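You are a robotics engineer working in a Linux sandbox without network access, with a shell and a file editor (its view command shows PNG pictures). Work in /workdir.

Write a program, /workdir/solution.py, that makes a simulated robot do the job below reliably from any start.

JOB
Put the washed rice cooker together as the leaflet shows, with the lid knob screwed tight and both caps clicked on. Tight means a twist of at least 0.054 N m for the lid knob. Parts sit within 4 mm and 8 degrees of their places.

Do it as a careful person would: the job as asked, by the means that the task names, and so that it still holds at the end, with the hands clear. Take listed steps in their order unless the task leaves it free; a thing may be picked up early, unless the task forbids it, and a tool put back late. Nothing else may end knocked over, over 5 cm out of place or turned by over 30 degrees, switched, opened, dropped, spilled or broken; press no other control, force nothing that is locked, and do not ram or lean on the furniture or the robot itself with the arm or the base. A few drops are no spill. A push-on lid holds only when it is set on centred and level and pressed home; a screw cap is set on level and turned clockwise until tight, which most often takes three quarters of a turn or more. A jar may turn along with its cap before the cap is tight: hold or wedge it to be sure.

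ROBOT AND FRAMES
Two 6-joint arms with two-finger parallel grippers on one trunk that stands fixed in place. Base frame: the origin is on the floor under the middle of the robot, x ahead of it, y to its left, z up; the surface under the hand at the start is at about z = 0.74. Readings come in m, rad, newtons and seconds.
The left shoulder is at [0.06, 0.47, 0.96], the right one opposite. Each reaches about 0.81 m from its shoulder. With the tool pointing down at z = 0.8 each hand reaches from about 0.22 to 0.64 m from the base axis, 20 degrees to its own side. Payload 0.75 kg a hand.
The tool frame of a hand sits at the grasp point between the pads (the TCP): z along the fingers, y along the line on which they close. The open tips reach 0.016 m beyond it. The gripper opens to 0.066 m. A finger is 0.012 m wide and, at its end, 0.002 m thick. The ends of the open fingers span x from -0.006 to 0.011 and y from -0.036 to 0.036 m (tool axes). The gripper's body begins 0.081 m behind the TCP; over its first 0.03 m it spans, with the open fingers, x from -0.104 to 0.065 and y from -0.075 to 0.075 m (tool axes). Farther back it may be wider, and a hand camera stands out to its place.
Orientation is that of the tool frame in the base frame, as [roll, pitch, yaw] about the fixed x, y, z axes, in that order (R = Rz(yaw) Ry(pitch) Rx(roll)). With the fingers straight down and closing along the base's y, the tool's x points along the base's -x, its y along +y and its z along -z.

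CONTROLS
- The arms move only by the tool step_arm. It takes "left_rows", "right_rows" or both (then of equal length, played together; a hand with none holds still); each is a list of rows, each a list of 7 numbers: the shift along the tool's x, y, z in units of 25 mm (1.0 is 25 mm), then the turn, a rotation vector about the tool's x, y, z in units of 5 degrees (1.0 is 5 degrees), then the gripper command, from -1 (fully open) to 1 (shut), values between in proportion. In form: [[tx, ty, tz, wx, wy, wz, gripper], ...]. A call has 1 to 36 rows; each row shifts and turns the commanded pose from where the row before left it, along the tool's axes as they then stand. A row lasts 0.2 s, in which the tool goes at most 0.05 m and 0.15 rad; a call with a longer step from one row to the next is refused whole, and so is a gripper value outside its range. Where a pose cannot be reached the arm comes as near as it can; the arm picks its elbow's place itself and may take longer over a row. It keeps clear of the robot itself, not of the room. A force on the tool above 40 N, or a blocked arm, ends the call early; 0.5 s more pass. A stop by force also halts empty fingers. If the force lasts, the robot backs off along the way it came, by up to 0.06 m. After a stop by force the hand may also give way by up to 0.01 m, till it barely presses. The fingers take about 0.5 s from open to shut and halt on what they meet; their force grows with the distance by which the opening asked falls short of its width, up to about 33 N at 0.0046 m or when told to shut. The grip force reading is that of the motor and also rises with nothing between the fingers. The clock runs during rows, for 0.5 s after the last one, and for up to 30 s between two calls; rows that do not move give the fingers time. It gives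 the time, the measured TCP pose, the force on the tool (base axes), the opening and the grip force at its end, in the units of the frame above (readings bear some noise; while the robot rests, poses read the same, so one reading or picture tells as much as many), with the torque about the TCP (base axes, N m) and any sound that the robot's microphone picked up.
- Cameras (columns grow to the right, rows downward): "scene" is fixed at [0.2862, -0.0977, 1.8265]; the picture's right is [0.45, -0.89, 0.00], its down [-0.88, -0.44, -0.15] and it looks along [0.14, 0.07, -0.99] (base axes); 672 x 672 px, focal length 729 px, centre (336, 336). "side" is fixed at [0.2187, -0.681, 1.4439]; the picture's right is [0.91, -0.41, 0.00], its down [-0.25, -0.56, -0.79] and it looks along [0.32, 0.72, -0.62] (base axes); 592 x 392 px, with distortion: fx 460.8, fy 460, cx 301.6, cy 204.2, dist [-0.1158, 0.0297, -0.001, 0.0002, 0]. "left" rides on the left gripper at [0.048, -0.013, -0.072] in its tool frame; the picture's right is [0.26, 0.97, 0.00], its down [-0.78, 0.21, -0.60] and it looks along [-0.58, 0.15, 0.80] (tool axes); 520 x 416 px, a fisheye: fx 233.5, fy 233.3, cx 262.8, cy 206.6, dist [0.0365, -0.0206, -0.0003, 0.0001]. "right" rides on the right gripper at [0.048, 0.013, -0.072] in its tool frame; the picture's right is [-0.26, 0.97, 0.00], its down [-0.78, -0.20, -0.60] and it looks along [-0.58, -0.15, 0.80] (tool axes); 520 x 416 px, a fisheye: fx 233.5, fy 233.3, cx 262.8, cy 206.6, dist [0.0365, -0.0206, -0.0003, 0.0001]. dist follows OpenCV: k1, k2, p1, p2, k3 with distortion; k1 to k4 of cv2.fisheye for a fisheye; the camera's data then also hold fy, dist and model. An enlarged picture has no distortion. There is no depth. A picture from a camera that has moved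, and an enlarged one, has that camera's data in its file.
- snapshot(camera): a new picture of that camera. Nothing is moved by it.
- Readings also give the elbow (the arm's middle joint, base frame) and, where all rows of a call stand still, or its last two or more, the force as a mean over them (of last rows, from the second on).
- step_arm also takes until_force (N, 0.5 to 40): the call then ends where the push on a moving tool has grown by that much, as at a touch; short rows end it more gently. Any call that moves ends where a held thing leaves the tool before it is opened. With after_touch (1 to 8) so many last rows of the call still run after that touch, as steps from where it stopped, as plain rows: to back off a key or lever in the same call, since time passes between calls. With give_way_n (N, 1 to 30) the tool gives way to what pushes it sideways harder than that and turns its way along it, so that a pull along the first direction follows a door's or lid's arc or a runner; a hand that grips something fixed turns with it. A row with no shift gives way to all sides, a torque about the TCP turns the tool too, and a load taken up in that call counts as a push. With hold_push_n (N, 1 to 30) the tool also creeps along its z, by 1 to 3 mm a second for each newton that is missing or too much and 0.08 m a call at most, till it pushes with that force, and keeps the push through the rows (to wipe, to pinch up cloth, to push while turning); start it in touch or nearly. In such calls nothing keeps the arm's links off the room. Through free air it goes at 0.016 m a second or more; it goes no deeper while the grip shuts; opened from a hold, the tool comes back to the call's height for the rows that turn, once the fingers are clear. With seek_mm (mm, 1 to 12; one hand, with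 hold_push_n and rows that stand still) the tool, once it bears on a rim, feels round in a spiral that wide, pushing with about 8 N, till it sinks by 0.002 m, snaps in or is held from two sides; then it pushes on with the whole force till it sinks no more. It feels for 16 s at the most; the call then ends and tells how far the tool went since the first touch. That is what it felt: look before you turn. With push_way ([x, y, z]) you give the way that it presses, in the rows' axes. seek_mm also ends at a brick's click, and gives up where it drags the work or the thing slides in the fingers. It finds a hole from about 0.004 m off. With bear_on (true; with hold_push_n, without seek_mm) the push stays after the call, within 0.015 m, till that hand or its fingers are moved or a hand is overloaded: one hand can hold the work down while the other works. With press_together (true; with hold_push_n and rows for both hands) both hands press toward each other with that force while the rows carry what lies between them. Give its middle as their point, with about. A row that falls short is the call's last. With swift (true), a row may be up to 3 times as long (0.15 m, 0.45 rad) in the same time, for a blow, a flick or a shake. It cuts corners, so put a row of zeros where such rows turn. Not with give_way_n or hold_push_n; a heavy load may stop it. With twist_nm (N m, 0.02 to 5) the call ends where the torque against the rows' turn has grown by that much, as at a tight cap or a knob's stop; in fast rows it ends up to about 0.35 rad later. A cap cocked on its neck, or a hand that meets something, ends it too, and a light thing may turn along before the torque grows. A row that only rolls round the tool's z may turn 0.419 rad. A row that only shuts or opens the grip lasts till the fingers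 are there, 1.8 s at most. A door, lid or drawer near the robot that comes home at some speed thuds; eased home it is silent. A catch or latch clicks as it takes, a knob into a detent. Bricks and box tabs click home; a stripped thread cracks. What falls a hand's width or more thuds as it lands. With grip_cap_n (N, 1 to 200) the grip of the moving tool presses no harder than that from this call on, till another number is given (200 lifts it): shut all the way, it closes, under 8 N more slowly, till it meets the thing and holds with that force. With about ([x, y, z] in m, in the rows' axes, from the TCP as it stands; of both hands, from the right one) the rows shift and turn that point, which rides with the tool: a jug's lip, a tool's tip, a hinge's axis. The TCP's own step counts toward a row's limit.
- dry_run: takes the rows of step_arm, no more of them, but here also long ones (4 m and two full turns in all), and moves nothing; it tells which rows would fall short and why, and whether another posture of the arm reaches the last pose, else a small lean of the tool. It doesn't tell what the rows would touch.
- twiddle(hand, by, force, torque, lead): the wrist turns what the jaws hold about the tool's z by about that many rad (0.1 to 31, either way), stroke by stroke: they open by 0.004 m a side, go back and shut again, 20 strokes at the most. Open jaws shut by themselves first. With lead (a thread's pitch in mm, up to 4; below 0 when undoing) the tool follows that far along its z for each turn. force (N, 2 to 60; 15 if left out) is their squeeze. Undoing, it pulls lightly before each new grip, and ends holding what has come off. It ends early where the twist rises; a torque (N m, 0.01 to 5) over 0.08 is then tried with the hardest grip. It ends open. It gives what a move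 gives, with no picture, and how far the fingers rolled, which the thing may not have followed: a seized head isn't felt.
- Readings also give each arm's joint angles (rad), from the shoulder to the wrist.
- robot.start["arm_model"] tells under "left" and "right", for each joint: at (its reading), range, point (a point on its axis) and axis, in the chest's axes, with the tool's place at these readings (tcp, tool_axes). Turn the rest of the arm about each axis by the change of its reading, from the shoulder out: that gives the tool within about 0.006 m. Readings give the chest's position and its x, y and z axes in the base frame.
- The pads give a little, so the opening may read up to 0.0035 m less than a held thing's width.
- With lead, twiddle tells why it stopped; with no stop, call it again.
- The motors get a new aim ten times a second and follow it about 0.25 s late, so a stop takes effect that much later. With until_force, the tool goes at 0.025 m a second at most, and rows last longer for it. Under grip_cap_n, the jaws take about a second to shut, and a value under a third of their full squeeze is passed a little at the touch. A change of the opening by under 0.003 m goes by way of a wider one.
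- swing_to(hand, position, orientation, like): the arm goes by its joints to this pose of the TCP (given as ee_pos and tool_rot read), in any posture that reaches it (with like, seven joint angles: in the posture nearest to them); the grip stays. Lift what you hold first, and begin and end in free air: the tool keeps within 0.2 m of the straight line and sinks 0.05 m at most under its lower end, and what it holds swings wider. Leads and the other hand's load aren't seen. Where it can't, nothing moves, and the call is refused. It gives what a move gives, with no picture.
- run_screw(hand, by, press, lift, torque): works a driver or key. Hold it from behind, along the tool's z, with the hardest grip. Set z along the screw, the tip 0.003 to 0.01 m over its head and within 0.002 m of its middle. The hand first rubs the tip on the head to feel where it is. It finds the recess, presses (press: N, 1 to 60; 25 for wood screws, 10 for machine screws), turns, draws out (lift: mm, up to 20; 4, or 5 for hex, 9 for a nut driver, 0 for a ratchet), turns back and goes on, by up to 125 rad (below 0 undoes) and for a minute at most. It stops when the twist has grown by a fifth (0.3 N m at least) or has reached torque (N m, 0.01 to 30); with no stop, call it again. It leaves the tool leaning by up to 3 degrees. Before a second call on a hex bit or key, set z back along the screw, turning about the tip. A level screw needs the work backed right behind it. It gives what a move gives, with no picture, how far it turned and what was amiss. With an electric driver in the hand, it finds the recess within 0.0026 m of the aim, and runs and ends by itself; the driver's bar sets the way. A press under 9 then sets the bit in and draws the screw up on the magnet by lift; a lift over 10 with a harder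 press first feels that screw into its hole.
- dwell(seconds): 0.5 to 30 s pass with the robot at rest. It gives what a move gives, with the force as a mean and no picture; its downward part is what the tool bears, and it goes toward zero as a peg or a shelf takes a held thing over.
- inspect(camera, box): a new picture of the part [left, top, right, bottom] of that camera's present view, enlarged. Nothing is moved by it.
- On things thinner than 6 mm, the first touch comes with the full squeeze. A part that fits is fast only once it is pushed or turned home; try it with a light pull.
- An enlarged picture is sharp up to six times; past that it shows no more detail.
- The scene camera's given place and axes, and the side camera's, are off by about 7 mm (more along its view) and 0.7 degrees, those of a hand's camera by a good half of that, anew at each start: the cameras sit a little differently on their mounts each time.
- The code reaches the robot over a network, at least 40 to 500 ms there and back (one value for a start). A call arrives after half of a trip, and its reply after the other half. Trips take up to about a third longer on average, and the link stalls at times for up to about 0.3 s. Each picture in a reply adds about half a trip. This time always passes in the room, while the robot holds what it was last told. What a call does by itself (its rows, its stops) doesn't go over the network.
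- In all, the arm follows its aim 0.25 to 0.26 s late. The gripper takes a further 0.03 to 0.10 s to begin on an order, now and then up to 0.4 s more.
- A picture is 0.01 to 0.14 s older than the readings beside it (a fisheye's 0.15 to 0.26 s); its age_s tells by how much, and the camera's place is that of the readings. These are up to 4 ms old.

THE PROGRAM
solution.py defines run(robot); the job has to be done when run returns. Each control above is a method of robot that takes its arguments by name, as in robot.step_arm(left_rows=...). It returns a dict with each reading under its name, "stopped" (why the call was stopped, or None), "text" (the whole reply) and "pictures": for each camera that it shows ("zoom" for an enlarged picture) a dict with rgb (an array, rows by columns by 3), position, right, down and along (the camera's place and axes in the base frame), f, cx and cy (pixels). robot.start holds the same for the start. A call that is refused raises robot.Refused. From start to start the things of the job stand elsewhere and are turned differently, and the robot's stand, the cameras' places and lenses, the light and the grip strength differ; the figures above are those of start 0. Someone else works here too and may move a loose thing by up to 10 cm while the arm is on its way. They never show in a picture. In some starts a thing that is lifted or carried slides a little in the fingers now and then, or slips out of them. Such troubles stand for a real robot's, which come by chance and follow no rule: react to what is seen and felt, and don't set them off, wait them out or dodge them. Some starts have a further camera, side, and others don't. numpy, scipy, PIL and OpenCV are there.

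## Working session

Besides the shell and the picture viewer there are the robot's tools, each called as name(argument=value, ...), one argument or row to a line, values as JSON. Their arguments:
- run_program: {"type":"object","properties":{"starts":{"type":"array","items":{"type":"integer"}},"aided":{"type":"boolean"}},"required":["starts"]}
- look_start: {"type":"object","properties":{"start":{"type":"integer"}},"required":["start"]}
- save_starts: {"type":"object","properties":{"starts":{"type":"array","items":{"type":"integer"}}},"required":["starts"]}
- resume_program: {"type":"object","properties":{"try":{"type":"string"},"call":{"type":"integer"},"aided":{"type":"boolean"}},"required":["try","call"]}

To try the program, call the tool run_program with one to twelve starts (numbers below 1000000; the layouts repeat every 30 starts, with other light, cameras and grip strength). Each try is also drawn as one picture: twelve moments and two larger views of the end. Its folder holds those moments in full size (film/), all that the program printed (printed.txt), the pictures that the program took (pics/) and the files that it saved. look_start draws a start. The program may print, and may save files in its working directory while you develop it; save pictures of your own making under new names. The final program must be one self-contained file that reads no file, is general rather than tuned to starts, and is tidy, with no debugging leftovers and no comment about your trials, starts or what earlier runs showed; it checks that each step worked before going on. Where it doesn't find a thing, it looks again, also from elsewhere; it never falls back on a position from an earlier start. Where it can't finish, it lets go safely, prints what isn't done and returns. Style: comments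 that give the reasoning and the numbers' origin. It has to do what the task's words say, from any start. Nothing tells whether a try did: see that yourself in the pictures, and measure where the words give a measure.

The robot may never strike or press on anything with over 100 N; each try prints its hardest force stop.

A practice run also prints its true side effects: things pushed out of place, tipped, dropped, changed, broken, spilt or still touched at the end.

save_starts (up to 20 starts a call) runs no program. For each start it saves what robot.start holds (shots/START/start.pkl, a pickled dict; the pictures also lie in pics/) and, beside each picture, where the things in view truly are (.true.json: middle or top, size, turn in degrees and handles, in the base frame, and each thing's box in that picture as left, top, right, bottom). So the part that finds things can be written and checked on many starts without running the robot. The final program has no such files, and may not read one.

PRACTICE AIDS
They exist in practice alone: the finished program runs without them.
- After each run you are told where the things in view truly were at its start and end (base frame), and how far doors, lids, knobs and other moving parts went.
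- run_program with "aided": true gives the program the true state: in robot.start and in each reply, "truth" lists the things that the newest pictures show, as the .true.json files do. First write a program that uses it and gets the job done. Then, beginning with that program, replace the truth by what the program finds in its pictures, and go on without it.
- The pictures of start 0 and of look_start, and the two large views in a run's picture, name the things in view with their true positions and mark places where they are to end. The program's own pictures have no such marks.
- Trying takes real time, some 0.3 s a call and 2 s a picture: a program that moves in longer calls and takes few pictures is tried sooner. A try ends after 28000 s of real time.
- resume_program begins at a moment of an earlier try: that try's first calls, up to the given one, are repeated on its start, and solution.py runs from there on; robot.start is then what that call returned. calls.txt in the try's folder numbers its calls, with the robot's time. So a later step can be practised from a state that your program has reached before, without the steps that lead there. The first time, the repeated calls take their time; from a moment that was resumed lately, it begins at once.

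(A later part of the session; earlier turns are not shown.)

```bash
cd /workdir && cat src/40_arm.py
```

```text
# ---------------------------------------------------------------- arms

# Link lengths from robot.start["arm_model"]: the upper arm is 0.3 m long with a 0.06 m kink.
UPPER_ARM, KINK, FOREARM, HAND = np.hypot(0.3, 0.06), np.arctan2(0.06, 0.3), 0.3, 0.1997
REAL_JOINTS = [0, 1, 3, 4, 5, 6]  # the third of the seven readings is a dummy
# Half of the way that a joint's aim must go back before the joint follows, as measured; a little short, so
# that making up for it never overshoots. The shoulder's grows with the arm's reach.
PLAY = np.array([2.2, 3.0, 5.0, 4.5, 5.0, 4.0]) * 1e-3
SHOULDER_PLAY_PER_M = 0.036
SHOULDER_STIFFNESS = 230  # N m/rad, from the force readings while pressing
# How far the true arm may be from the read one: joint zeros, sag (shoulder, elbow, wrist), base, tool.
ARM_DOUBT = np.r_[0.03, 0.02, 0.02, 0.07, 0.03, 0.03, 0.02, 0.01, 0.01, [0.015] * 3, [0.006] * 3, [0.002] * 3, [0.007] * 3]
OPEN = 0.066
PAD = np.array([2.5, 0, 10]) * MM  # the middle of the pads' front part, in the tool's axes


def finger_edges(width):
    """The sharp edges of both fingers that the hand's camera sees, measured in its pictures."""
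    shape = Shape()
    lines = [((-2.4, 0, 16), (-22.1, 5.5, -40), 24), ((-2.4, 0, 16), (7.3, 0, 16), 6),
             ((7.3, 1.9, 16), (14.6, 17.8, -20), 18)]
    for side in (-1, 1):
        for start, end, count in lines:
            start, end = (np.array([start, end]) * MM + Y * width / 2) * [1, side, 1]
            shape.add_edge(np.linspace(start, end, count + 2)[1:-1], unit(end - start), X, X, 0)
    return shape


def finger_screen(width):
    """A little more than what the fingers hide from the hand's camera."""
    tip = [(-3.4, -0.7, 17), (8.3, -0.7, 17), (8.3, 3, 17), (-3.4, 3, 17),
           (-23, 4.7, -40), (-24, 27, -40), (20, 29.5, -40), (22, 4.7, -40)]
    root = [(-17, 3, -22), (19, 3, -22), (19, 21, -22), (31, 5, -38), (31, 29, -38), (32, 6, -52), (32, 30, -52),
            (-29, 5, -52), (-29, 30, -52), (-20, 7, -85), (20, 7, -85), (-20, 30, -85), (20, 30, -85)]
    shape = Shape()
    for side, corners in itertools.product((-1, 1), (tip, root)):
        shape.hull((np.array(corners) + Y * width / MM / 2) * [1, side, 1])
    return shape


class Trouble(Exception):
    """A step went wrong in a way that calls for letting go and a fresh look."""


class Arm:
    """One arm. Joints are as they are read; `pose` and `solve` go between them and where the fingers truly are."""

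    def __init__(self, robot, name):
        self.robot, self.name = robot, name
        self.sign = -1 if name == 'left' else 1
        model = robot.start['arm_model'][name]
        self.shoulder = np.array(robot.start['chest position']) + model['point'][1]
        self.low, self.high = np.array(model['range'])[REAL_JOINTS].T
        self.low[4] = 0.12  # a wrist that stays bent one way never passes its singular pose
        self.base, self.mount = np.eye(4), np.eye(4)
        self.sightings = []
        self.set_errors(np.zeros(len(ARM_DOUBT)))
        self.lead = np.zeros(6)  # how far each joint's aim is ahead of it
        self.opening, self.heard = OPEN, ''
        self.take_reading(robot.start)
        self.lens = Lens(robot.start['pictures'][name])
        self.camera = inverse(self.read_pose) @ self.lens.pose

    # -- geometry

    def links(self, joints):
        """The elbow, the wrist and the tool's pose of an arm without errors, in the base frame."""
        q = np.moveaxis(joints, -1, 0)
        waist = turns(Z, self.sign * q[0])
        elbow = self.shoulder + UPPER_ARM * (waist @ turns(Y, q[1] + KINK))[..., 2]
        fore = waist @ turns(Y, q[1] + q[2])
        wrist = elbow + FOREARM * fore[..., 2]
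        hand = fore @ turns(Z, self.sign * q[3]) @ turns(Y, q[4]) @ turns(Z, self.sign * q[5])
        return elbow, wrist, frame(hand, wrist + HAND * hand[..., 2])

    def unfold(self, pose):
        """The joints of an arm without errors for a pose in the base frame."""
        wrist = pose[..., :3, 3] - HAND * pose[..., :3, 2] - self.shoulder
        span = norm(wrist)
        rise = np.arccos(np.clip((UPPER_ARM ** 2 + span ** 2 - FOREARM ** 2) / (2 * UPPER_ARM * span), -1, 1))
        bend = np.arccos(np.clip((span ** 2 - UPPER_ARM ** 2 - FOREARM ** 2) / (2 * UPPER_ARM * FOREARM), -1, 1))
        upper = np.arctan2(norm(wrist[..., :2]), wrist[..., 2]) - rise
        hand = (turns(Z, heading(wrist)) @ turns(Y, upper + bend)).swapaxes(-1, -2) @ pose[..., :3, :3]
        return np.stack([self.sign * heading(wrist), upper - KINK, bend + KINK, self.sign * heading(hand[..., 2]),
                         tilt(hand), self.sign * np.arctan2(hand[..., 2, 1], -hand[..., 2, 0])], -1)

    def set_errors(self, errors):
        self.errors = errors
        self.origin = nudged(np.eye(4), errors[9:15]) @ self.base
        self.tool = nudged(np.eye(4), errors[15:])

    def bent(self, joints):
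        """What each joint truly has more than it reads: its zero's error and its sag under the arm's weight."""
        upper, fore = joints[..., 1] + KINK, joints[..., 1] + joints[..., 2]
        hand = np.sin(fore) * np.cos(joints[..., 4]) + np.cos(fore) * np.sin(joints[..., 4]) * np.cos(joints[..., 3])
        more = np.zeros(joints.shape) + self.errors[:6]
        more[..., 1] += self.errors[6] * (0.5 * np.sin(upper) + 0.3 * np.sin(fore) - 0.5)
        more[..., 2] += self.errors[7] * (np.sin(fore) - 1 + 0.2 * hand)
        more[..., 4] += self.errors[8] * hand
        return more

    def pose(self, joints=None):
        joints = self.joints if joints is None else joints
        return self.origin @ self.links(joints + self.bent(joints))[2] @ self.tool

    def solve(self, poses):
        true = self.unfold(inverse(self.origin) @ poses @ inverse(self.tool))
        return true - self.bent(true - self.bent(true))

    def room(self, joints):
        """How far the joints are from their ends and the elbow from straight (rad); below zero is out of reach."""
        straight = KINK + 0.17 + max(0, -self.errors[2])
        return np.minimum(np.minimum(joints - self.low, self.high - joints).min(-1) - 0.04, joints[..., 2] - straight)

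    def learn(self, joints, fit):
        """Takes in a sighting of the fixed things, which showed them at fit.pose instead of at the origin."""
        # The model can't follow the arm more closely than 0.4 mm and 0.1 degrees at the hand.
        seen = inverse(fit.pose) @ self.pose(joints)
        lever = np.eye(6)
        lever[:3, 3:] = np.cross(seen[:3, 3], np.eye(3))
        doubt = lever @ np.linalg.inv(fit.info + np.eye(6)) @ lever.T + np.diag([0.4 * MM] * 3 + [0.1 * DEG] * 3) ** 2
        self.sightings.append((joints, seen, np.linalg.cholesky(np.linalg.inv(doubt)).T))

        def misfit(errors):
            self.set_errors(errors)
            return np.concatenate([errors / ARM_DOUBT] + [w @ gap(s, self.pose(q)) for q, s, w in self.sightings])

        self.set_errors(least_squares(misfit, self.errors, x_scale=ARM_DOUBT, loss='soft_l1', f_scale=2.5).x)

    # -- moves

    def take_reading(self, reply):
        self.reply = reply
        # The pose is given more finely than the joints are.
        rotation = Rotation.from_euler('xyz', reply[self.name + '_tool_rot']).as_matrix()
        self.read_pose = frame(rotation, reply[self.name + '_ee_pos'])
        self.joints = self.unfold(self.read_pose)
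        self.width = reply[self.name + '_width']

    def play(self, joints):
        return PLAY + np.eye(6)[1] * SHOULDER_PLAY_PER_M * norm((self.links(joints)[1] - self.shoulder)[:2])

    def row(self, step=np.zeros(6)):
        return [*map(float, step[:3] / 0.025), *map(float, step[3:] / (5 * DEG)), float(1 - 2 * self.opening / OPEN)]

    def send(self, rows, **options):
        for first in range(0, len(rows), 36):
            self.take_reading(self.robot.step_arm(**{self.name + '_rows': rows[first:first + 36]}, **options))
            self.heard += ' '.join(line for line in self.reply['text'].splitlines() if line.startswith('heard'))
            if self.reply['stopped']:
                self.lead = np.zeros(6)
                raise Trouble(self.reply['stopped'])

    def follow(self, path, pace=0.045, rest=1, **options):
        """Goes through the joint postures of the path, at most `pace` metres a row, making up for the joints' play."""
        start, play = self.joints, self.play(self.joints)
        path = np.vstack([start, path])
        path = np.vstack([start] + [np.linspace(a, b, int(abs(b - a).max() / 0.02) + 2)[1:]
                                    for a, b in zip(path, path[1:])])
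        aims, turned, slack = [start + self.lead], start, np.clip(self.lead / play, -1, 1)
        for joints in path[1:]:
            moved = abs(joints - turned) > 3e-4
            slack = np.where(moved, np.sign(joints - turned), slack)
            turned = np.where(moved, joints, turned)
            aims.append(joints + self.play(joints) * slack)
        self.drive(np.array(aims), pace, rest, **options)
        play = self.play(self.joints)
        self.lead = np.clip(self.lead, -play, play)
        # A shoulder that has just moved is at the end of its play, however wide that is here.
        if np.ptp(np.r_[path[:-1, 1], self.joints[1]]) > 3e-3 and abs(self.joints[1] - path[-1, 1]) < 0.015:
            self.lead[1] = play[1] * slack[1]

    def drive(self, aims, pace=0.045, rest=1, **options):
        """Leads the joints' aims through these postures, of which the first is the present aim."""
        poses = self.links(aims)[2]
        steps = np.array([gap(a, b) for a, b in zip(poses, poses[1:])])
        cost = np.max([norm(steps[:, :3]) / pace, norm(steps[:, 3:]) / min(0.14, 6 * pace),
                       abs(np.diff(aims, axis=0)).max(1) / 0.2], 0)
        way = np.r_[0, np.cumsum(cost + 1e-9)]
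        # The first and the last row of a long way are half as long, which spares what is carried a jolt.
        sizes = np.ones(int(np.ceil(way[-1]))) if way[-1] < 3 else np.r_[0.5, np.ones(int(way[-1])), 0.5]
        marks = np.r_[0, np.cumsum(sizes)] / sizes.sum() * way[-1]
        poses = self.links(np.column_stack([np.interp(marks, way, column) for column in aims.T]))[2]
        rows = [self.row(gap(np.eye(4), inverse(a) @ b)) for a, b in zip(poses, poses[1:])]
        self.send(rows + [self.row()] * rest, **options)
        self.lead = aims[-1] - self.joints

    def rates(self, point):
        """The step (see nudged) of a point of the tool for each radian of each joint, as columns."""
        poses = self.pose(self.joints + np.vstack([np.zeros(6), 1e-5 * np.eye(6)])) @ shift(point)
        return np.column_stack([gap(poses[0], pose) for pose in poses[1:]]) / 1e-5

    def miss(self, goal, point):
        return gap(self.pose() @ shift(point), goal @ shift(point))

    def small_change(self, miss, point, lever=0.03):
        """The joints' turns that best make up a small miss of a point of the tool.

        A joint that has to turn back does so only roughly, and the shoulder hardly at all, so these are
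        spared, at the cost of a slight tilt: a degree weighs as much as half a millimetre.
        """
        weights = np.array([1, 1, 0.35, lever, lever, lever])
        rates = weights[:, None] * self.rates(point)
        rough = norm(rates.T) * np.array([0.8, 0, 2.5, 2, 2, 2]) * 1e-3
        best = np.inf, None
        for ways in itertools.product((1, -1), (1,), *[(1, -1)] * 4):
            sizes, left = nnls(np.vstack([rates * ways, 0.012 * np.eye(6)]), np.r_[weights * miss, np.zeros(6)])
            back = (sizes > 0) * np.clip(1 - ways * self.lead / self.play(self.joints), 0, 2) / 2
            best = min(best, (np.hypot(left, norm(back * rough)), sizes * ways), key=lambda b: b[0])
        return best[1]

    def lower(self, goal, point, height=0.0, within=0.8 * MM):
        """Comes down, in ever shorter steps, till a point of the tool is that high over its place at the goal."""
        for _ in range(10):
            miss = self.miss(goal, point)
            above = -miss[2] - height
            if above < 1.2 * MM and norm(miss[:2]) < within:
                break
            miss[2] = -np.clip(0.6 * above, 0, 0.03) if above > 3 * MM else -max(above - 0.5 * MM, 0)
            change = self.small_change(miss, point, 0.03 + 4 * np.clip(above, 0, 0.02))
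            self.follow([self.joints + change], pace=0.008, rest=0)
        return self.miss(goal, point)

    def bear(self, change=np.zeros(6), push=0.0, pace=0.008, rest=0, **options):
        """A small move in touch with something, with the shoulder pressing the hand down by `push` newtons."""
        play = self.play(self.joints)
        lead = np.where(abs(change) > 3e-4, np.sign(change) * play, self.lead)
        lead[1] = play[1] + push * abs(self.rates(PAD)[2, 1]) / SHOULDER_STIFFNESS
        self.drive(self.joints + np.array([self.lead, change + lead]), pace, rest, **options)
        self.lead = np.where(np.arange(6) == 1, self.lead, np.clip(self.lead, -play, play))

    def line(self, pose, **options):
        """Goes straight to the pose."""
        here = self.pose()
        self.follow(self.solve(between(here, pose, int(norm(gap(here, pose)[:3]) / 0.01) + 1)), **options)

    def set_fingers(self, opening, **options):
        self.opening = float(np.clip(opening, 0, OPEN))
        self.send([self.row()] * 2, **options)

    # -- the hand's camera

    def eye_pose(self, tool=None):
        return (self.pose() if tool is None else tool) @ self.mount @ self.camera

    def view(self, box=None):
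        """A picture, placed by the arm's model."""
        if box is None:
            reply = self.robot.snapshot(camera=self.name)
        else:
            reply = self.robot.inspect(camera=self.name, box=[int(b) for b in box])
        view = View(reply['pictures'][self.name if box is None else 'zoom'])
        view.pose = self.pose() @ self.mount @ inverse(self.read_pose) @ view.pose
        view.tool = shift(view.eye - self.eye_pose()[:3, 3]) @ self.pose()  # the joints creep after a reading
        view.screens = [(finger_screen(self.width), view.tool)]
        return view

    def close_view(self, point, radius):
        """An enlarged picture of a ball in the world, if the camera has it in view."""
        self.lens.pose = self.eye_pose()
        box = self.lens.box_around(point, radius)
        return None if box is None else self.view(box)

    def find_fingers(self):
        """The camera sits a few millimetres off on its mount; the fingers in its pictures tell how."""
        views, shapes = [], []
        for opening in (0.028, OPEN):
            self.set_fingers(opening)
            view = self.view(FINGER_BOX)
            view.pose, view.screens = inverse(self.pose()) @ view.pose, []
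            views.append(view)
            shapes.append(finger_edges(self.width))
        spread = [4 * MM] * 3 + [0.4 * DEG] * 3
        starts = [pose for depth in (-4, 0, 4) for _, pose in
                  slides(views[0], shapes[0], shift(unit(PAD - views[0].eye) * depth * MM), 9 * MM, 2)]
        fit = max((refine(views, shapes, start, spread, (20, 14, 9, 6, 4, 3), np.eye(4)) for start in starts),
                  key=lambda f: f.score)
        if fit.score > 0.4:
            self.mount = inverse(fit.pose) @ self.mount
        return fit


FINGER_BOX = (150, 90, 380, 320)  # the part of a hand's picture that holds the open fingers
```

```bash
cd /workdir && cat src/50_things.py src/55_room.py src/60_cell.py
```

```text
# ---------------------------------------------------------------- the things
# The world's origin is the middle of the cooker's foot, with x from its switch to its back and z up.
# All sizes (mm) were measured in the cameras' pictures. A part's own axes are those of the world when it is in place.

def cooker_shape():
    shape = Shape().lathe([(0, 0), (72, 0), (80.2, 20), (80.2, 99.1, 0), (78.9, 105, 0), (66.8, 105, 0), (63.9, 102, 0),
                           (63.9, 49.5), (59.7, 49.5, 0), (0, 49.5)], count=128)
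    shape.block(cuboid(-110, -70, -30.3, 30.3, 17.7, 42.2), 2)  # the switch's panel
    shape.block(cuboid(-97.5, -95.3, -7.2, 7.2, 42.2, 52), 0.3, spacing=1)  # the switch's blade
    shape.block(cuboid(-24, 24, 84.8, 117, 46.5, 65.5), 0.4, hollow=cuboid(-21.1, 21.1, 87.8, 114, 50, 65.5))  # tray
    shape.block(cuboid(-14, 14, -95, -76, 41, 50), 0.8)  # the tongue's foot
    tongue = [(-7.9, 50), (7.9, 50), (7.9, 74.1), (5.15, 78.2), (-5.15, 78.2), (-7.9, 74.1)]
    return shape.block([[(x, y, z) for x, z in tongue] for y in (-89.6, -86)], 0.3, spacing=1)


def with_board(shape):
    return shape.block(cuboid(-230, 100, -310, 310, -10, 0), 1, spacing=6)


def switch_cap_shape():
    return Shape().block(cuboid(-7.5, 7.5, -13, 13, 0, 14.6), 0.7, cuboid(-1.75, 1.75, -7.8, 7.8, 0, 10), spacing=0.8)


def cup_shape():
    return Shape().block(cuboid(-20, 20, -12, 12, 0, 38), 0.4, cuboid(-17, 17, -9, 9, 4, 38), spacing=1.2)


def pot_shape():
    return Shape().lathe([(0, 0), (60.3, 0, 1), (60.3, 75), (66, 75, 0), (66, 78, 0), (58.2, 78, 0), (58.2, 3), (0, 3)],
                         count=96)


def basket_shape():
    return Shape().lathe([(0, 0), (56.1, 0, 0), (56.1, 23.7), (66, 23.7, 0), (66, 27, 0), (53.4, 27, 0), (53.4, 4), (8, 4),
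                          (8, 36, 1.5), (0, 36)], count=96)


def lid_shape():
    shape = Shape().lathe([(0, 0), (51.5, 0), (51.5, 6), (67, 6, 0), (67, 10, 0), (53.9, 10, 0), (32, 20), (12.2, 24.5),
                           (12.2, 27, 0.5), (0, 27)], count=96)
    shape.lathe([(2.55, 26), (2.55, 38, 0.8), (0, 38)], count=16)  # the stud
    return shape.lathe([(10, 14), (10, 23, 0.5), (5.6, 23), (5.6, 32, 0.3), (3, 32, 0), (3, 27)], at=(37.5, 0), count=32)


def knob_shape():
    return Shape().lathe([(3.3, 14), (3.3, 0, 0), (16, 0, 0.5), (16, 22, 3.3), (0, 22)], count=64)


def vent_cap_shape():
    return Shape().lathe([(6, 10), (6, 0, 0), (9.5, 0, 0.5), (9.5, 14, 1), (0, 14)], count=48)


def holder_shape():
    shape = Shape().block(cuboid(-28, 28, -10, 10, 0, 42), 0.4, cuboid(-25, 25, -7, 7, 4, 42), spacing=1.2)
    return shape.block(cuboid(-11.6, 11.6, 10, 18, 0, 30), 0.4, cuboid(-8.6, 8.6, 10.01, 15, 0, 30), spacing=1.2)


def paddle_shape():
    blade = [(-23, 0), (23, 0), (23, 44), (8.5, 70), (-8.5, 70), (-23, 44)]
    handle = [(-8.5, 70), (8.5, 70), (10.3, 141), (6.3, 145), (-6.3, 145), (-10.3, 141)]
    shape = Shape()
    for outline in (blade, handle):
        shape.block([[(x, y, z) for x, z in outline] for y in (-4.5, 4.5)], 1.5)
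    return shape


def stand_shape():
    return Shape().block(cuboid(-30.3, 30.3, -11.3, 11.3, 0, 32), 0.4, cuboid(-24.5, 24.5, -5.8, 5.8, 2, 32))


# ---------------------------------------------------------------- keeping clear

class Thing:
    """A shape at a pose in the world."""

    def __init__(self, name, shape, pose=None):
        self.name, self.shape, self.pose = name, shape, pose
        self.low, self.high = shape.skin.min(0), shape.skin.max(0)
        self.middle = (self.low + self.high) / 2
        self.radius = norm(shape.skin - self.middle).max()

    def at(self, pose):
        twin = copy.copy(self)
        twin.pose = pose
        return twin

    @property
    def centre(self):
        return carry(self.pose, self.middle)


def finger_points():
    """Points on the finger on the +y side when shut, from its cross-sections (z; x from, to; y from, to)."""
    sections = np.array([(16, -2.4, 7.3, 0, 2), (0, -8, 11.5, 1.6, 9), (-20, -15, 19, 3.5, 19), (-38, -22, 31, 5.3, 29),
                         (-52, -29, 32, 6, 30), (-81, -20, 20, 7, 30)])
    points = []
    for z in (16, 13, 10, 6, 2, -2, -7, -12, -18, -24, -31, -38, -45, -52, -62, -72):
        x0, x1, y0, y1 = (np.interp(-z, -sections[:, 0], column) for column in sections.T[1:])
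        points += [(x, y, z) for x in np.linspace(x0, x1, 3 if z > -10 else 4) for y in (y0, y1)]
        points += [(x, (y0 + y1) / 2, z) for x in (x0, x1) if z < -10]
    return np.array(points) * MM


FINGER = finger_points()
# The rest of the hand as balls (x, y, z, radius): rails, motor, wrist, the bracket at the back, and the camera.
PALM = np.array([(x, y, -94, 18) for x in (-5, 5) for y in range(-60, 61, 20)] +
                [(-12, 0, -120, 38), (-8, 0, -160, 38), (0, 0, -200, 42)] +
                [(x, y, -122, 24) for x in (-55, -78, -100) for y in (-10, 10)] +
                [(x, y, z, 14) for x, z in ((50, -76), (52, -96), (32, -92)) for y in (-14, 0, 14)]) * MM


def hand_balls(opening, load=None):
    """The hand, and what it holds (a thing posed in the tool's axes), as rows of x, y, z and radius."""
    points = [(FINGER + Y * opening / 2) * [1, side, 1] for side in (-1, 1)]
    if load is not None:
        points.append(carry(load.pose, load.shape.skin))
    return np.vstack([np.pad(np.vstack(points), ((0, 0), (0, 1))), PALM])


def clearance(poses, balls, things, enough=0.03):
    """For each of a stack of poses, the least distance of the balls from the things, up to `enough`."""
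    points = carry(poses, balls[:, :3])
    radii = np.broadcast_to(balls[:, 3], points.shape[:2])
    least = np.full(points.shape[:2], enough)
    extent = (norm(balls[:, :3]) + balls[:, 3]).max()
    for thing in things:
        if (norm(poses[:, :3, 3] - thing.centre) < thing.radius + extent + enough).any():
            local = carry(inverse(thing.pose), points)
            near = np.maximum(thing.low - local, local - thing.high).max(-1) - radii < least
            if near.any():
                least[near] = np.minimum(least[near], thing.shape.distance(local[near]) - radii[near])
    return least.min(1)


# ---------------------------------------------------------------- finding the cooker and the arms' errors

BOARD_HEIGHT = 0.75  # the board is 10 mm thick and lies on a surface at about 0.74 m


class Cell:
    """The robot with its cameras, in the cooker's world."""

    def __init__(self, robot):
        self.robot = robot
        self.arms = [Arm(robot, name) for name in ('left', 'right')]
        self.cooker, self.fixed = cooker_shape(), with_board(cooker_shape())
        self.things = {'cooker': Thing('cooker', self.cooker, np.eye(4)),
                       'board': Thing('board', with_board(Shape()), np.eye(4)),
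                       'table': Thing('table', Shape().block(cuboid(-800, 800, -900, 900, -60, -10), spacing=0), np.eye(4)),
                       'unknown': Thing('unknown', Shape().block(cuboid(-300, 200, -400, 400, 0, 150), spacing=0), np.eye(4))}
        self.scene_fix = np.eye(4)
        self.scene_lens = Lens(robot.start['pictures']['scene'])
        self.scene_given = self.scene_lens.pose

    def scene_view(self, point=None, radius=None):
        if point is None:
            view = View(self.robot.snapshot(camera='scene')['pictures']['scene'])
        else:
            box = self.scene_lens.box_around(np.asarray(point, float), radius)
            if box is None:
                return None
            view = View(self.robot.inspect(camera='scene', box=box)['pictures']['zoom'])
        view.pose = self.scene_fix @ view.pose
        return view

    def rest_joints(self, arm):
        """Folded beside the board, out of the scene camera's view of it."""
        return arm.unfold(tool_pose(arm.shoulder + [0.24, 0.02 * arm.sign, 0.1], 0.0))

    def find_cooker(self):
        """Sets the world's origin from the scene camera."""
        view = self.scene_view()
        middle = np.array([0.55, 0.05, BOARD_HEIGHT])  # between the arms, where both reach
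        spread = [0.02] * 3 + [0.7 * DEG, 0.7 * DEG, 0.3]
        spots = [pose for dx, dy in itertools.product((-0.08, 0.08), (-0.16, 0, 0.16)) for pose in
                 slides(view, self.cooker, shift(middle + [dx, dy, 0]), 0.09, 1, level=True)]
        spots = [refine([view], self.cooker, pose, spread, (8, 5, 3)) for _, pose in sorted(spots, key=lambda s: -s[0])[:3]]
        spot = max(spots, key=lambda f: f.score).pose[:3, 3]
        views = [self.scene_view(spot + 0.06 * Z, 0.15), view]
        fits = [refine(views[:1], self.cooker, frame(turns(Z, yaw), spot), spread, (14, 9, 6, 4))
                for yaw in np.arange(-180, 180, 12) * DEG]
        fit = refine(views, self.fixed, max(fits, key=lambda f: f.score).pose, spread, (10, 7, 5, 3, 3))
        if fit.score < 0.3:
            return fit
        self.scene_fix = inverse(fit.pose) @ self.scene_fix
        self.scene_lens.pose = self.scene_fix @ self.scene_given
        level = frame(turns(Z, heading(fit.pose[:3, 0])), [*fit.pose[:2, 3], BOARD_HEIGHT])
        for arm in self.arms:
            arm.base = inverse(level)
            arm.set_errors(arm.errors)
        # The robot's own trunk, as dry runs near it show it.
        self.things['trunk'] = Thing('trunk', Shape().block(cuboid(-200, 195, -700, 700, 500, 820), spacing=0), inverse(level))
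        return fit

    def sight_cooker(self, arm, wide):
        """Finds the cooker and the board in the hand's pictures, and teaches the arm's model."""
        view = arm.view()
        spread = [0.03] * 3 + [0.1] * 3
        about = shift(arm.pose()[:3, 3])
        tilts = [np.zeros(3)] + [axis * 4 * DEG * way for axis in (X, Y, Z) for way in (-1, 1) if wide]
        starts = [pose for lean in tilts for _, pose in
                  slides(view, self.cooker, about @ spin(lean) @ inverse(about), 0.035 if wide else 0.02, 2 - wide)]
        fits = [refine([view], self.cooker, start, spread, (12, 8, 6, 4, 3)) for start in starts]
        fit = max(fits, key=lambda f: f.score, default=None)
        close = fit and fit.score > 0.25 and arm.close_view(carry(fit.pose, 0.06 * Z), 0.125)
        if not close:
            return None
        # The board's edges run beside the table's, so they come in only when the cooker alone has said where they are.
        fit = max((refine([close], self.cooker, fit.pose @ spin(Z * yaw * DEG), spread, (12, 8, 6, 4, 3))
                   for yaw in ((0, -5, 5, -10, 10) if wide else (0, -3, 3))), key=lambda f: f.score)
        fit = refine([close, view], self.fixed, fit.pose, spread, (4, 3, 3))
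        if fit.score < 0.3:
            return None
        arm.learn(arm.joints, fit)
        return fit

    def calibrate(self, arm, looks=5):
        """Looks at the cooker from postures that differ as much as they can."""
        course = heading(-carry(arm.origin, arm.shoulder))
        sight = unit(np.array([-0.15, 0, 1]))  # from the camera, clear of the fingers
        poses = np.array([tool_pose(0.06 * Z, course + swing * DEG, lean * DEG) @ spin(X * roll * DEG) @
                          shift(-arm.camera[:3, 3] - sight * away)
                          for swing in range(-150, 181, 30) for lean in (-35, -15, 10, 30, 45) for roll in (-20, 0, 20)
                          for away in (0.25, 0.3)])
        joints = arm.solve(poses)
        # Until the arm is known it may be 3 cm off; the paddle stands 0.147 m high.
        lowest = carry(poses, hand_balls(OPEN)[:, :3])[..., 2].min(1)
        joints = joints[(arm.room(joints) > 0.15) & (lowest > 0.185) & (abs(joints[:, 3]) < 1.3)]
        chosen = joints[norm(joints[:, 3:] - [0, 0.9, 0]).argmin()]
        arm.follow([chosen], rest=2)
        fit = arm.find_fingers()
        note(arm.name, 'fingers', fit.score, gap(np.eye(4), arm.mount) * 1e3, len(joints))
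        apart = np.full(len(joints), np.inf)
        for _ in range(2 * looks):
            fit = self.sight_cooker(arm, wide=len(arm.sightings) < 3)
            note(arm.name, 'look', chosen, fit and (round(fit.score, 2), gap(np.eye(4), fit.pose) * 1e3))
            if len(arm.sightings) >= looks:
                break
            apart = np.minimum(apart, norm((joints - chosen) * [2, 2, 1, 1, 1, 0.4]))
            chosen = joints[apart.argmax()]
            self.travel(arm, chosen)
        note(arm.errors * 1e3)
        note(np.array([gap(s, arm.pose(q)) for q, s, w in arm.sightings]) * 1e3)

    def obstacles(self, *without):
        return [t for t in self.things.values() if t.pose is not None and t.name not in without]

    def travel(self, arm, goal, load=None, pace=0.045, rest=2):
        """Goes through free air to a posture, by way of raised postures where the direct way is too tight."""
        things, balls = self.obstacles(load and load.name), hand_balls(max(arm.opening, arm.width), load)
        ends = np.array([arm.joints, goal])

        def raised(joints, height):
            pose = shift(Z * height) @ arm.pose(joints)
            inward = unit((carry(arm.origin, arm.shoulder) - pose[:3, 3]) * [1, 1, 0])
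            options = arm.solve(shift(np.arange(0, 0.2, 0.01)[:, None] * inward) @ pose)
            return options[(arm.room(options) > 0).argmax()]

        def worth(way):
            path = np.vstack([np.linspace(a, b, int(abs(b - a).max() / 0.04) + 2) for a, b in zip(way, way[1:])])
            poses = arm.pose(path)
            free = clearance(poses, balls, things)
            # Near its ends the way needn't be freer than they are.
            need = np.minimum(*[free[i] + 0.25 * norm(poses[:, :3, 3] - poses[i, :3, 3]) - 2 * MM for i in (0, -1)])
            return (free - np.minimum(need, 0.025)).min()

        best = -np.inf, None
        for first, last in ((0, 0), (0.04, 0.04), (0.1, 0.04), (0.04, 0.1), (0.1, 0.1), (0.18, 0.1), (0.1, 0.18), (0.2, 0.2)):
            way = [ends[0], raised(ends[0], first), raised(ends[1], last), ends[1]] if first else list(ends)
            way.insert(-1, goal - 0.025 * np.eye(6)[1])  # the shoulder's last move is downward, as its next will be
            best = max(best, (worth(way), way), key=lambda b: b[0])
            if best[0] >= 0:
                break
        arm.follow(best[1][1:], pace=pace, rest=rest)
```

```bash
cd /workdir && cat src/70_plan.py src/80_job.py; cat exp/e9.py dev/hook.py
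```

```text
# ---------------------------------------------------------------- parts and the ways to take them

class Part(Thing):
    """A loose part: where it belongs, how far it slides in there, and the ways to take it.

    `order` is its symmetry about z (24 for a round part). A hold is (point, closing axis, width, cost) in the
    part's axes and mm; the hand may come to it from any side around the closing axis.
    """

    def __init__(self, name, shape, base, home, depth, order, holds, rests=()):
        super().__init__(name, shape)
        self.base, self.home, self.depth, self.order = base, shift(np.array(home) * MM), depth * MM, order
        self.rests = [np.eye(3)] + [turn(axis * 90 * DEG) for axis in rests]
        grasps, widths, costs = [], [], []
        for point, axis, width, cost in holds:
            for way, angle in itertools.product((1, -1), np.arange(-180, 180, 7.5) * DEG):
                along = turns(axis, angle) @ unit(axis * axis[2] - Z)
                axes = np.column_stack([np.cross(way * axis, along), way * axis, along])
                grasp = frame(axes, np.array(point) * MM - axes @ PAD)
                free = [clearance(grasp[None], hand_balls(opening), [self.at(np.eye(4))])[0]
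                        for opening in (width * MM, min(width * MM + 0.012, OPEN))]
                if free[0] > -1.6 * MM and free[1] > 0.5 * MM and (rests or abs(angle) < 92 * DEG):
                    grasps.append(grasp), widths.append(width * MM), costs.append(cost)
        # Row i holds grasp i at each of the turns under which the part looks the same.
        self.grasps = frame(turns(Z, np.arange(order) * 2 * np.pi / order)) @ np.array(grasps)[:, None]
        self.widths, self.costs = np.array(widths), np.array(costs, float)

    def resting(self, rotation, place):
        """The pose in which it lies on the board, so turned, with its middle over that place."""
        centre = rotation @ self.middle
        return frame(rotation, [place[0] - centre[0], place[1] - centre[1], -(self.shape.skin @ rotation[2]).min()])


def around(count):
    return turns(Z, np.arange(count) * np.pi / count) @ Y


def make_parts():
    """In the leaflet's order."""
    return [
        Part('switch cap', switch_cap_shape(), 'cooker', (-96.4, 0, 42.2), 10, 2,
             [((0, 0, 9.5), Y, 26, 0), ((0, 0, 9.5), X, 15, 0), ((0, 0, 7.3), Y, 26, 1)], rests=(X, Y, -Y, 2 * X)),
        Part('drip cup', cup_shape(), 'cooker', (0, 100.9, 50), 16, 2,
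             [((0, 0, 29), X, 40, 0), ((0, 0, 29), Y, 24, 0), ((-11, 0, 30), Y, 24, 0.5), ((11, 0, 30), Y, 24, 0.5),
              ((0, 10.5, 32), Y, 3, 2), ((-8, 10.5, 32), Y, 3, 2.5), ((8, 10.5, 32), Y, 3, 2.5)], rests=(X, -X, Y)),
        Part('inner pot', pot_shape(), 'cooker', (0, 0, 50), 56, 24, [((0, 61, 68), turn(-12 * DEG * X) @ Y, 7, 0)]),
        Part('steam basket', basket_shape(), 'inner pot', (0, 0, 104.3), 24, 24, [((0, 0, 28), Y, 16.2, 0)]),
        Part('lid', lid_shape(), 'steam basket', (0, 0, 125.3), 6, 1, [((0, 0, 35), axis, 5, 0) for axis in around(12)]),
        Part('lid knob', knob_shape(), 'lid', (0, 0, 152.3), 11, 24, [((0, 0, 13), Y, 32, 0)], rests=(Y, 2 * Y)),
        Part('vent cap', vent_cap_shape(), 'lid', (37.5, 0, 148.3), 9, 24, [((0, 0, 9), Y, 19, 0)], rests=(Y, 2 * Y)),
        Part('paddle holder', holder_shape(), 'cooker', (0, -100.3, 50), 29, 1,
             [((0, -1, 32), X, 56, 0.5), ((0, 0, 37), Y, 20, 0.5), ((-19, 0, 33), Y, 20, 0.5), ((19, 0, 33), Y, 20, 0.5),
              ((0, -8.5, 36), Y, 3, 2), ((-15, -8.5, 36), Y, 3, 2.5)], rests=(X, Y, -Y)),
        Part('paddle', paddle_shape(), 'paddle holder', (0, -100.3, 54), 39, 2, [((0, 0, 125), Y, 9, 0), ((0, 0, 125), X, 20, 0.5)]),
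    ]


# ---------------------------------------------------------------- planning

PICK_GAP, DROP_GAP = 0.016, 0.006  # how much wider than a part the fingers open to take it, and to let it go
MOVE_COST = 6.0  # of laying a part down on the way, against the costs of awkward grasps (about 1 each)


class Choices:
    """What each grasp of a part at one pose costs one arm; infinite where it is out of reach or would hit something."""

    def __init__(self, arm, part, pose, taking, rise):
        self.arm, self.part, self.pose, self.taking, self.rise = arm, part, pose, taking, rise
        self.tools = pose @ part.grasps
        self.cost = np.full(self.tools.shape[:2], np.inf)
        lean = np.pi - tilt(self.tools)
        able = lean < 95 * DEG
        joints = arm.solve(self.tools[able])
        room = np.minimum(arm.room(joints), arm.room(arm.solve(shift(Z * rise) @ self.tools[able])))
        cost = ((lean[able] / (45 * DEG)) ** 2 + (np.maximum(0.4 - room, 0) / 0.25) ** 2 +
                (joints[:, 3] / 1.8) ** 2 + (joints[:, 5] / 2.6) ** 4)
        self.cost[able] = np.where(room > 0, cost, np.inf)
        self.cost += part.costs[:, None] / 2
        self.checked = np.isinf(self.cost)

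    def check(self, row, things):
        """Adds what tight room costs for one row of grasps."""
        todo = ~self.checked[row]
        opening = min(self.part.widths[row] + (PICK_GAP if self.taking else DROP_GAP), OPEN)
        lifts = shift(np.array([0, 0.012, self.rise])[:, None] * Z)
        poses = (lifts[:, None] @ self.tools[row, todo]).reshape(-1, 4, 4)
        free = clearance(poses, hand_balls(opening), things, 0.01).reshape(3, -1).min(0)
        self.cost[row, todo] += np.where(free > 0.8 * MM, (np.maximum(6 * MM - free, 0) / (4 * MM)) ** 2, np.inf)
        self.checked[row] = True


class Move:
    """One arm takes a part with one grasp and sets it down."""

    def __init__(self, take, put, row):
        self.arm, self.width, self.row = take.arm, take.part.widths[row], row
        self.grasp = take.part.grasps[row, take.cost[row].argmin()]
        self.pick, self.drop = take.tools[row, take.cost[row].argmin()], put.tools[row, put.cost[row].argmin()]
        self.goal = self.drop @ inverse(self.grasp)


def cheapest(stations, things, most=3):
    """The cheapest chain of moves from the first station to the last, by way of any others.

    A station is a list of (taking, putting) choices, one pair for each arm. Room is checked only for the
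    grasps that the cheapest chain would use, until that chain has none left unchecked.
    """
    costs = np.array([[[c.cost.min(1) for c in pair] for pair in station] for station in stations])
    while True:
        take, put = (costs[:, :, k].reshape(len(stations), -1) for k in (0, 1))
        reached, steps, best = np.r_[0, np.full(len(stations) - 1, np.inf)], [], (np.inf, 0)
        for count in range(1, most + 1):
            held = reached[:, None] + take
            laid = held.min(0) + put
            steps.append((held.argmin(0), laid.argmin(1)))
            reached = laid.min(1) + MOVE_COST
            best = min(best, (reached[-1], count))
            reached[-1] = np.inf
        if np.isinf(best[0]):
            return []
        chain, end = [], len(stations) - 1
        for sources, grasps in steps[best[1] - 1::-1]:
            chain.insert(0, (sources[grasps[end]], end, *divmod(grasps[end], costs.shape[-1])))
            end = chain[0][0]
        fresh = [(station, arm, k, row) for *ends, arm, row in chain for k, station in enumerate(ends)
                 if not stations[station][arm][k].checked[row].all()]
        if not fresh:
            return [Move(stations[a][arm][0], stations[b][arm][1], row) for a, b, arm, row in chain]
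        for station, arm, k, row in fresh:
            stations[station][arm][k].check(row, things)
            costs[station, arm, k, row] = stations[station][arm][k].cost[row].min()


def free_spots(part, things, count=5):
    """Places on the board, well apart, with the most room around them and near the middle between the arms."""
    grid = np.array([(x, y, 0.012) for x in np.arange(-0.21, 0.08, 0.01) for y in np.arange(-0.29, 0.29, 0.01)])
    reach = norm(part.shape.skin[:, :2] - part.middle[:2]).max()
    standing = [t for t in things if t.name not in ('board', 'table')]
    column = np.array([(0, 0, z, 0) for z in (0, 0.02, 0.04)])
    free = clearance(shift(grid), column, standing, 0.15) - reach
    on_board = np.minimum(grid[:, 0] + 0.23, 0.1 - grid[:, 0]).clip(None, 0.31 - abs(grid[:, 1])) > 0.8 * reach + 0.008
    worth = np.where(on_board & (free > 8 * MM), np.minimum(free, 0.05) - 0.12 * norm(grid[:, :2] - [-0.17, 0]), -np.inf)
    spots = []
    while len(spots) < count and np.isfinite(worth.max()):
        spots.append(grid[worth.argmax()])
        worth[norm(grid - spots[-1]) < 0.07] = -np.inf
    return spots


def plan(arms, part, things, goal=None):
    """The moves that bring a part home, directly or by laying it on the board to turn it or hand it over."""

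    def station(pose, rise):
        return [[Choices(arm, part, pose, taking, rise) for taking in (True, False)] for arm in arms]

    first = station(part.pose, 0.04)
    last = station(part.home if goal is None else goal, part.depth + 0.01)
    moves = cheapest([first, last], things, most=1)
    if moves:
        return moves
    yaws = turns(Z, np.arange(24 // part.order) * 15 * DEG)
    rests = part.rests if tilt(part.pose) > 120 * DEG else part.rests[:1]
    between_ = [station(part.resting(yaw @ rest, spot), 0.03) for spot in free_spots(part, things) for rest in rests
                for yaw in (yaws if rest[2, 2] > 0.9 else turns(Z, np.arange(12) * 30 * DEG))]
    return cheapest([first] + between_ + [last], things)


# ---------------------------------------------------------------- handling parts

def raised(pose, height):
    return shift(Z * height) @ pose


def levelled(pose, height=None):
    """The pose without its tilt."""
    return frame(turns(Z, heading(pose[:3, 0])), [*pose[:2, 3], pose[2, 3] if height is None else height])


class Hands(Cell):
    """Takes parts and sets them down."""

    def __init__(self, robot):
        super().__init__(robot)
        self.parts = make_parts()
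        self.things.update({part.name: part for part in self.parts})

    def home(self, part):
        """Where the part belongs, given where the thing that carries it is."""
        base = self.things[part.base]
        return levelled(base.pose) @ inverse(getattr(base, 'home', np.eye(4))) @ part.home

    def park(self, arm):
        if abs(arm.joints - self.rest_joints(arm)).max() > 0.2:
            self.travel(arm, self.rest_joints(arm))

    def hand_views(self, arm, point, radius, wide=False, load=None):
        """An enlarged picture of a ball, and the whole picture if that is asked for or the ball is too near."""
        wide = wide or radius > 0.6 * norm(point - arm.eye_pose()[:3, 3])
        views = [view for view in (arm.close_view(point, radius), wide and arm.view()) if view]
        near = [t for t in self.obstacles('table', 'board', 'trunk', load and load.name)
                if norm(t.centre - point) < t.radius + 0.15]
        for view in views:
            view.screens += [(t.shape, t.pose) for t in near] + ([(load.shape, view.tool @ load.pose)] if load else [])
        return views

    def take(self, part, move):
        """Gives the part as it sits in the hand, or None."""
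        arm = move.arm
        for other in self.arms:
            if other is not arm:
                self.park(other)
        arm.opening = min(move.width + PICK_GAP, OPEN)
        TAG[0] = 'pick'
        self.travel(arm, arm.solve(raised(move.pick, 0.04)), rest=1)
        views = self.hand_views(arm, part.centre, part.radius + 0.012)
        flat = tilt(part.pose) < 3 * DEG
        spread = np.r_[3, 3, 0.5 if flat else 2, [0.3 if flat else 5] * 2, 0.1 if part.order > 2 else 6] * ([MM] * 3 + [DEG] * 3)
        fit = locate(views, part.shape, [part.pose], doubts(part.pose, shift(part.centre), spread), 0.008, level=True)
        note('look', part.name, round(fit.score, 2), gap(part.pose, fit.pose) * 1e3); mark(views, part.shape, fit.pose)
        part.pose = fit.pose
        miss = arm.lower(part.pose @ move.grasp, PAD, 1 * MM, within=1.2 * MM)
        note('pick miss', miss * 1e3)
        arm.set_fingers(0)
        st(arm, 'shut')
        # Shutting centres the part between the pads and turns it square to them.
        off = gap(shift(PAD), inverse(part.pose @ move.grasp) @ arm.pose() @ shift(PAD)) * [1, 0, 1, 0, 1, 0]
        held = part.at(inverse(move.grasp @ nudged(shift(PAD), off) @ shift(-PAD)))
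        arm.line(raised(arm.pose(), 0.03), pace=0.012)
        st(arm, 'lifted')
        return held

    def sight_held(self, arm, views, held):
        view = views[-1] if held.radius > 0.05 else views[0]
        tool = view.tool
        spread = doubts(tool @ held.pose, tool @ shift(PAD), [1.5 * MM, 0.4 * MM, 1.5 * MM, 2 * DEG, 5 * DEG, 2 * DEG])
        fit = refine([view], held.shape, tool @ held.pose, spread, (20, 14, 9, 6, 4, 3))
        note('held', round(fit.score, 2), gap(held.pose, inverse(tool) @ fit.pose) * 1e3); mark(views, held.shape, fit.pose)
        held.pose = inverse(tool) @ fit.pose
        for view in views:
            view.screens[-1] = (held.shape, view.tool @ held.pose)
        return fit

    def sight_base(self, views, base):
        spread = [2 * MM, 2 * MM, 1 * MM, 0.5 * DEG, 0.5 * DEG, 0.01 if getattr(base, 'order', 1) > 2 else 2 * DEG]
        fit = refine(views, base.shape, base.pose, doubts(base.pose, shift(base.centre), spread), (14, 9, 6, 4, 3))
        note('base', base.name, round(fit.score, 2), gap(base.pose, fit.pose) * 1e3); mark(views, base.shape, fit.pose)
        return fit

    def hover(self, part, move, held):
        """Brings the held part over its place and looks at both. Gives the tool's goal and the part's foot in the tool."""
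        arm, goal, base = move.arm, move.goal, self.things[part.base]
        TAG[0] = 'put'
        self.travel(arm, arm.solve(raised(goal @ inverse(held.pose), part.depth + 0.025)), held, pace=0.03, rest=1)
        arm.lower(goal @ inverse(held.pose), held.pose[:3, 3], part.depth + 0.012, within=3 * MM)
        views = self.hand_views(arm, carry(goal, Z * (part.depth + 0.012)), part.radius + 0.025, True, held)
        self.sight_held(arm, views, held)
        fit = self.sight_base(views, base)
        goal = fit.pose @ inverse(base.pose) @ goal
        base.pose = levelled(fit.pose, base.pose[2, 3])
        return goal @ inverse(held.pose), held.pose[:3, 3]

    def seat(self, arm, goal, foot, depth):
        """Lets the part down. Where it meets a rim, it feels around under a light push till it drops in."""
        miss = arm.lower(goal, foot, depth + 1.5 * MM, within=0.6 * MM)
        note('hover', miss * 1e3)
        for count in range(30):
            miss = arm.miss(goal, foot)
            note('  feel', miss[:3] * 1e3, 'lead', arm.lead * 1e3, 'Fz', arm.reply[arm.name + '_contact_force'][2])
            if -miss[2] < depth - 2.5 * MM:
                break
            aside = 0.4 * MM * np.sqrt(max(count - 3, 0)) * (turns(Z, 2.4 * count) @ X)
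            arm.bear(arm.small_change((miss + np.r_[aside, 0, 0, 0]) * [1, 1, 0, 1, 1, 1], foot), push=3)
        else:
            return False
        for count in range(4 + int(depth / (6 * MM))):
            miss = arm.miss(goal, foot)
            note('  down', miss[:3] * 1e3, 'lead', arm.lead * 1e3, 'Fz', arm.reply[arm.name + '_contact_force'][2])
            if -miss[2] < 1 * MM:
                break
            miss[2] = max(miss[2], -8 * MM)
            arm.bear(arm.small_change(miss, foot), push=1)
        return True

    def let_go(self, arm, width, rise=0.03):
        arm.bear(push=-2)
        arm.set_fingers(width + DROP_GAP)
        st(arm, 'open')
        arm.line(raised(arm.pose(), rise), pace=0.012, rest=0)
def one(c,i,last=True):
    part=c.parts[i]
    for k in range(3):
        m=plan(c.arms,part,c.obstacles(part.name),c.home(part))[0]
        a=m.arm;note('=====',part.name,desc(m))
        try:
            held=c.take(part,m);goal,foot=c.hover(part,m,held)
        except Trouble as e:
            note('TROUBLE',e);a.set_fingers(OPEN);a.line(up(a.pose(),.04));c.park(a);c.scene_view()
            t=c.robot.truth[TN.get(part.name,part.name)];note(t);ck=np.array([.516,.104,.75])
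            part.pose=frame(turns(Z,(t['yaw']+90)*DEG),np.array(t['centre'])-ck-part.middle);continue
        break
    ok=c.seat(a,goal,foot,part.depth);note('seat',ok)
    if not last: return a,m,held,goal,foot
    for f in (4,7,10,13) if 'cap' in part.name else (3,):
        a.bear(push=f,rest=2);note('push',f,a.miss(goal,foot)*1e3);st(a)
        if 'snap' in a.reply['text']: break
    part.pose=levelled(a.pose()@held.pose,part.home[2,3])
    c.let_go(a,m.width);TAG[0]='after'
    V=c.hand_views(a,part.centre,part.radius+.02);f=c.sight_base(V,part);part.pose=levelled(f.pose,part.home[2,3])
    note('off',gap(c.home(part),f.pose)*1e3)
    if part.order>2: part.pose=shift(part.pose[:3,3])
    save_state(c,f's{i+1}.pkl')
def experiment(robot):
    c=load_state(robot,'../020_start6/s2.pkl')
    for i in (2,3,4): one(c,i)
    a,m,held,goal,foot=one(c,5,False)
    for f in (3,6):
        a.bear(push=f,rest=2);note('push',f,a.miss(goal,foot)*1e3);st(a)
    save_state(c,'knob.pkl',arm=a.name,held=held.pose,goal=goal)
import pickle,time,sys,traceback,copy
np.set_printoptions(precision=1,suppress=True,linewidth=170)
LOG=[];_T0=time.time();_NOTES=open('notes.txt','w');_CALLS=[0]
def note(*a):
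    print('[%d %.0fs]'%(_CALLS[0],time.time()-_T0),*a,file=_NOTES,flush=True)
_view=Arm.view
def _v(self,box=None):
    v=_view(self,box);LOG.append(dict(kind='view',cam=self.name,n=_CALLS[0],rgb=v.rgb,lens={k:getattr(v,k) for k in('size','focal','centre','fisheye','dist','pose')},tool=v.tool,creep=v.tool[:3,3]-self.pose()[:3,3],width=self.width,joints=self.joints,tag=TAG[0]));return v
Arm.view=_v
_sview=Cell.scene_view
def _s(self,*a,**k):
    v=_sview(self,*a,**k)
    if v: LOG.append(dict(kind='view',cam='scene',n=_CALLS[0],rgb=v.rgb,lens={k:getattr(v,k) for k in('size','focal','centre','fisheye','dist','pose')},tag=TAG[0]))
    return v
Cell.scene_view=_s
TAG=['']
class Spy:
    def __init__(s,r): s.r=r;s.start=r.start;s.Refused=r.Refused;s.truth={t['name']:t for t in r.start.get('truth',[])}
    def __getattr__(s,k):
        def f(**a):
            _CALLS[0]+=1;r=getattr(s.r,k)(**a)
            for t in r.get('truth') or []: s.truth[t['name']]=t
            if k not in('snapshot','inspect'):
                LOG.append(dict(kind=k,n=_CALLS[0],args=a,reply={x:y for x,y in r.items() if x!='pictures'},tag=TAG[0]))
                extra=[l for l in r['text'].split('\n') if not l.startswith(('stops so far','time','left_','right_','chest','left joints','right joints','stops so far'))]
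                extra=[l for l in extra if l]
                if extra or r['stopped']: note('   >>',r['stopped'],'|'.join(extra)[:400])
            return r
        return f
def mark(views,shape,pose):
    for v in views:
        for e in LOG[::-1]:
            if e['kind']=='view' and e['rgb'] is v.rgb: e.setdefault('marks',[]).append(v.edges(shape,pose)[2]);break
def save_state(c,name,**more):
    plain=lambda o:{k:v for k,v in o.__dict__.items() if isinstance(v,(np.ndarray,float,int,str,set))or k=='sightings'}
    pickle.dump(dict(objs=[plain(o) for o in [c]+c.arms],things={k:t.pose for k,t in c.things.items()},start=START[0],more=more),open(name,'wb'))
    note('SAVED',name,'after call',_CALLS[0])
def load_state(robot,name,cls=None):
    d=pickle.load(open(name,'rb'));now=robot.start;robot.start=START[0]=d['start']
    c=(cls or Hands)(robot);robot.start=now
    for o,x in zip([c]+c.arms,d['objs']): o.__dict__.update(x)
    c.scene_lens.pose=c.scene_fix@c.scene_given;c.things.pop('unknown',0)
    c.things['stand']=Thing('stand',stand_shape());c.things['trunk']=Thing('trunk', Shape().block(cuboid(-200, 195, -700, 700, 500, 820), spacing=0))
    for k,p in d['things'].items():
        if k in c.things: c.things[k].pose=p
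    for a in c.arms: a.take_reading(now)
    for a in c.arms: a.heard=''
    c.more=d['more'];return c
START=[None]
def run(robot):
    robot=Spy(robot)
    if 'arm_model' in robot.start and 'scene' in robot.start.get('pictures',{}): pickle.dump(robot.start,open('start.pkl','wb'));START[0]=robot.start
    try: experiment(robot)
    except Exception: note(traceback.format_exc())
    finally: note('end');pickle.dump(LOG,open('log2.pkl','wb'))
TN={'lid':'cooker lid','paddle':'rice paddle'}
def set_truth(c,robot,parts):
    T=robot.truth;ck=np.r_[np.array(T['rice cooker']['centre'][:2])-[-.015,.011],.75];c.things.pop('unknown',0)
    for part in parts:
        t=T[TN.get(part.name,part.name)]
        R=turns(Z,(t['yaw']+90)*DEG);tl=t['tilt']*DEG
        if t['tilt']==90: R=R@turn((X if part.name=='paddle holder' else Y)*tl)
        elif t['tilt']>5: R=turn(Y*tl*(1 if part.name=='lid' else -1))@R
        part.pose=frame(R,np.array(t['centre'])-ck-R@part.middle);c.things[part.name]=part
    c.things['stand']=Thing('stand',stand_shape(),shift([-.16,-.276,0]));c.things['trunk']=Thing('trunk', Shape().block(cuboid(-200, 195, -700, 700, 500, 820), spacing=0),c.arms[0].base)
def begin(robot):
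    c=Hands(robot)
    for a in c.arms: a.follow([c.rest_joints(a)])
    f=c.find_cooker();note('cooker',f.score,gap(np.eye(4),f.pose)*1e3)
    for a in c.arms:
        c.calibrate(a);c.travel(a,c.rest_joints(a))
    return c

def st(a,tag=''):
    r=a.reply;T=a.pose();f=r.get(a.name+'_mean force',r[a.name+'_contact_force'])
    note(tag,'pad',carry(T,PAD)*1e3,'w %.1f gf %.0f'%(a.width*1e3,r[a.name+'_grasp_force']),'F',np.array(f),'M',np.array(r[a.name+'_ft_torque'])*100)
def desc(m):
    f=lambda T:'%d@%d'%((np.pi-tilt(T))/DEG,heading(T[:3,2])/DEG)
    return f"{m.arm.name[0].upper()}w{m.width*1e3:.0f}:{f(m.pick)}>{f(m.drop)}"
def up(T,h): return shift(Z*h)@T
```

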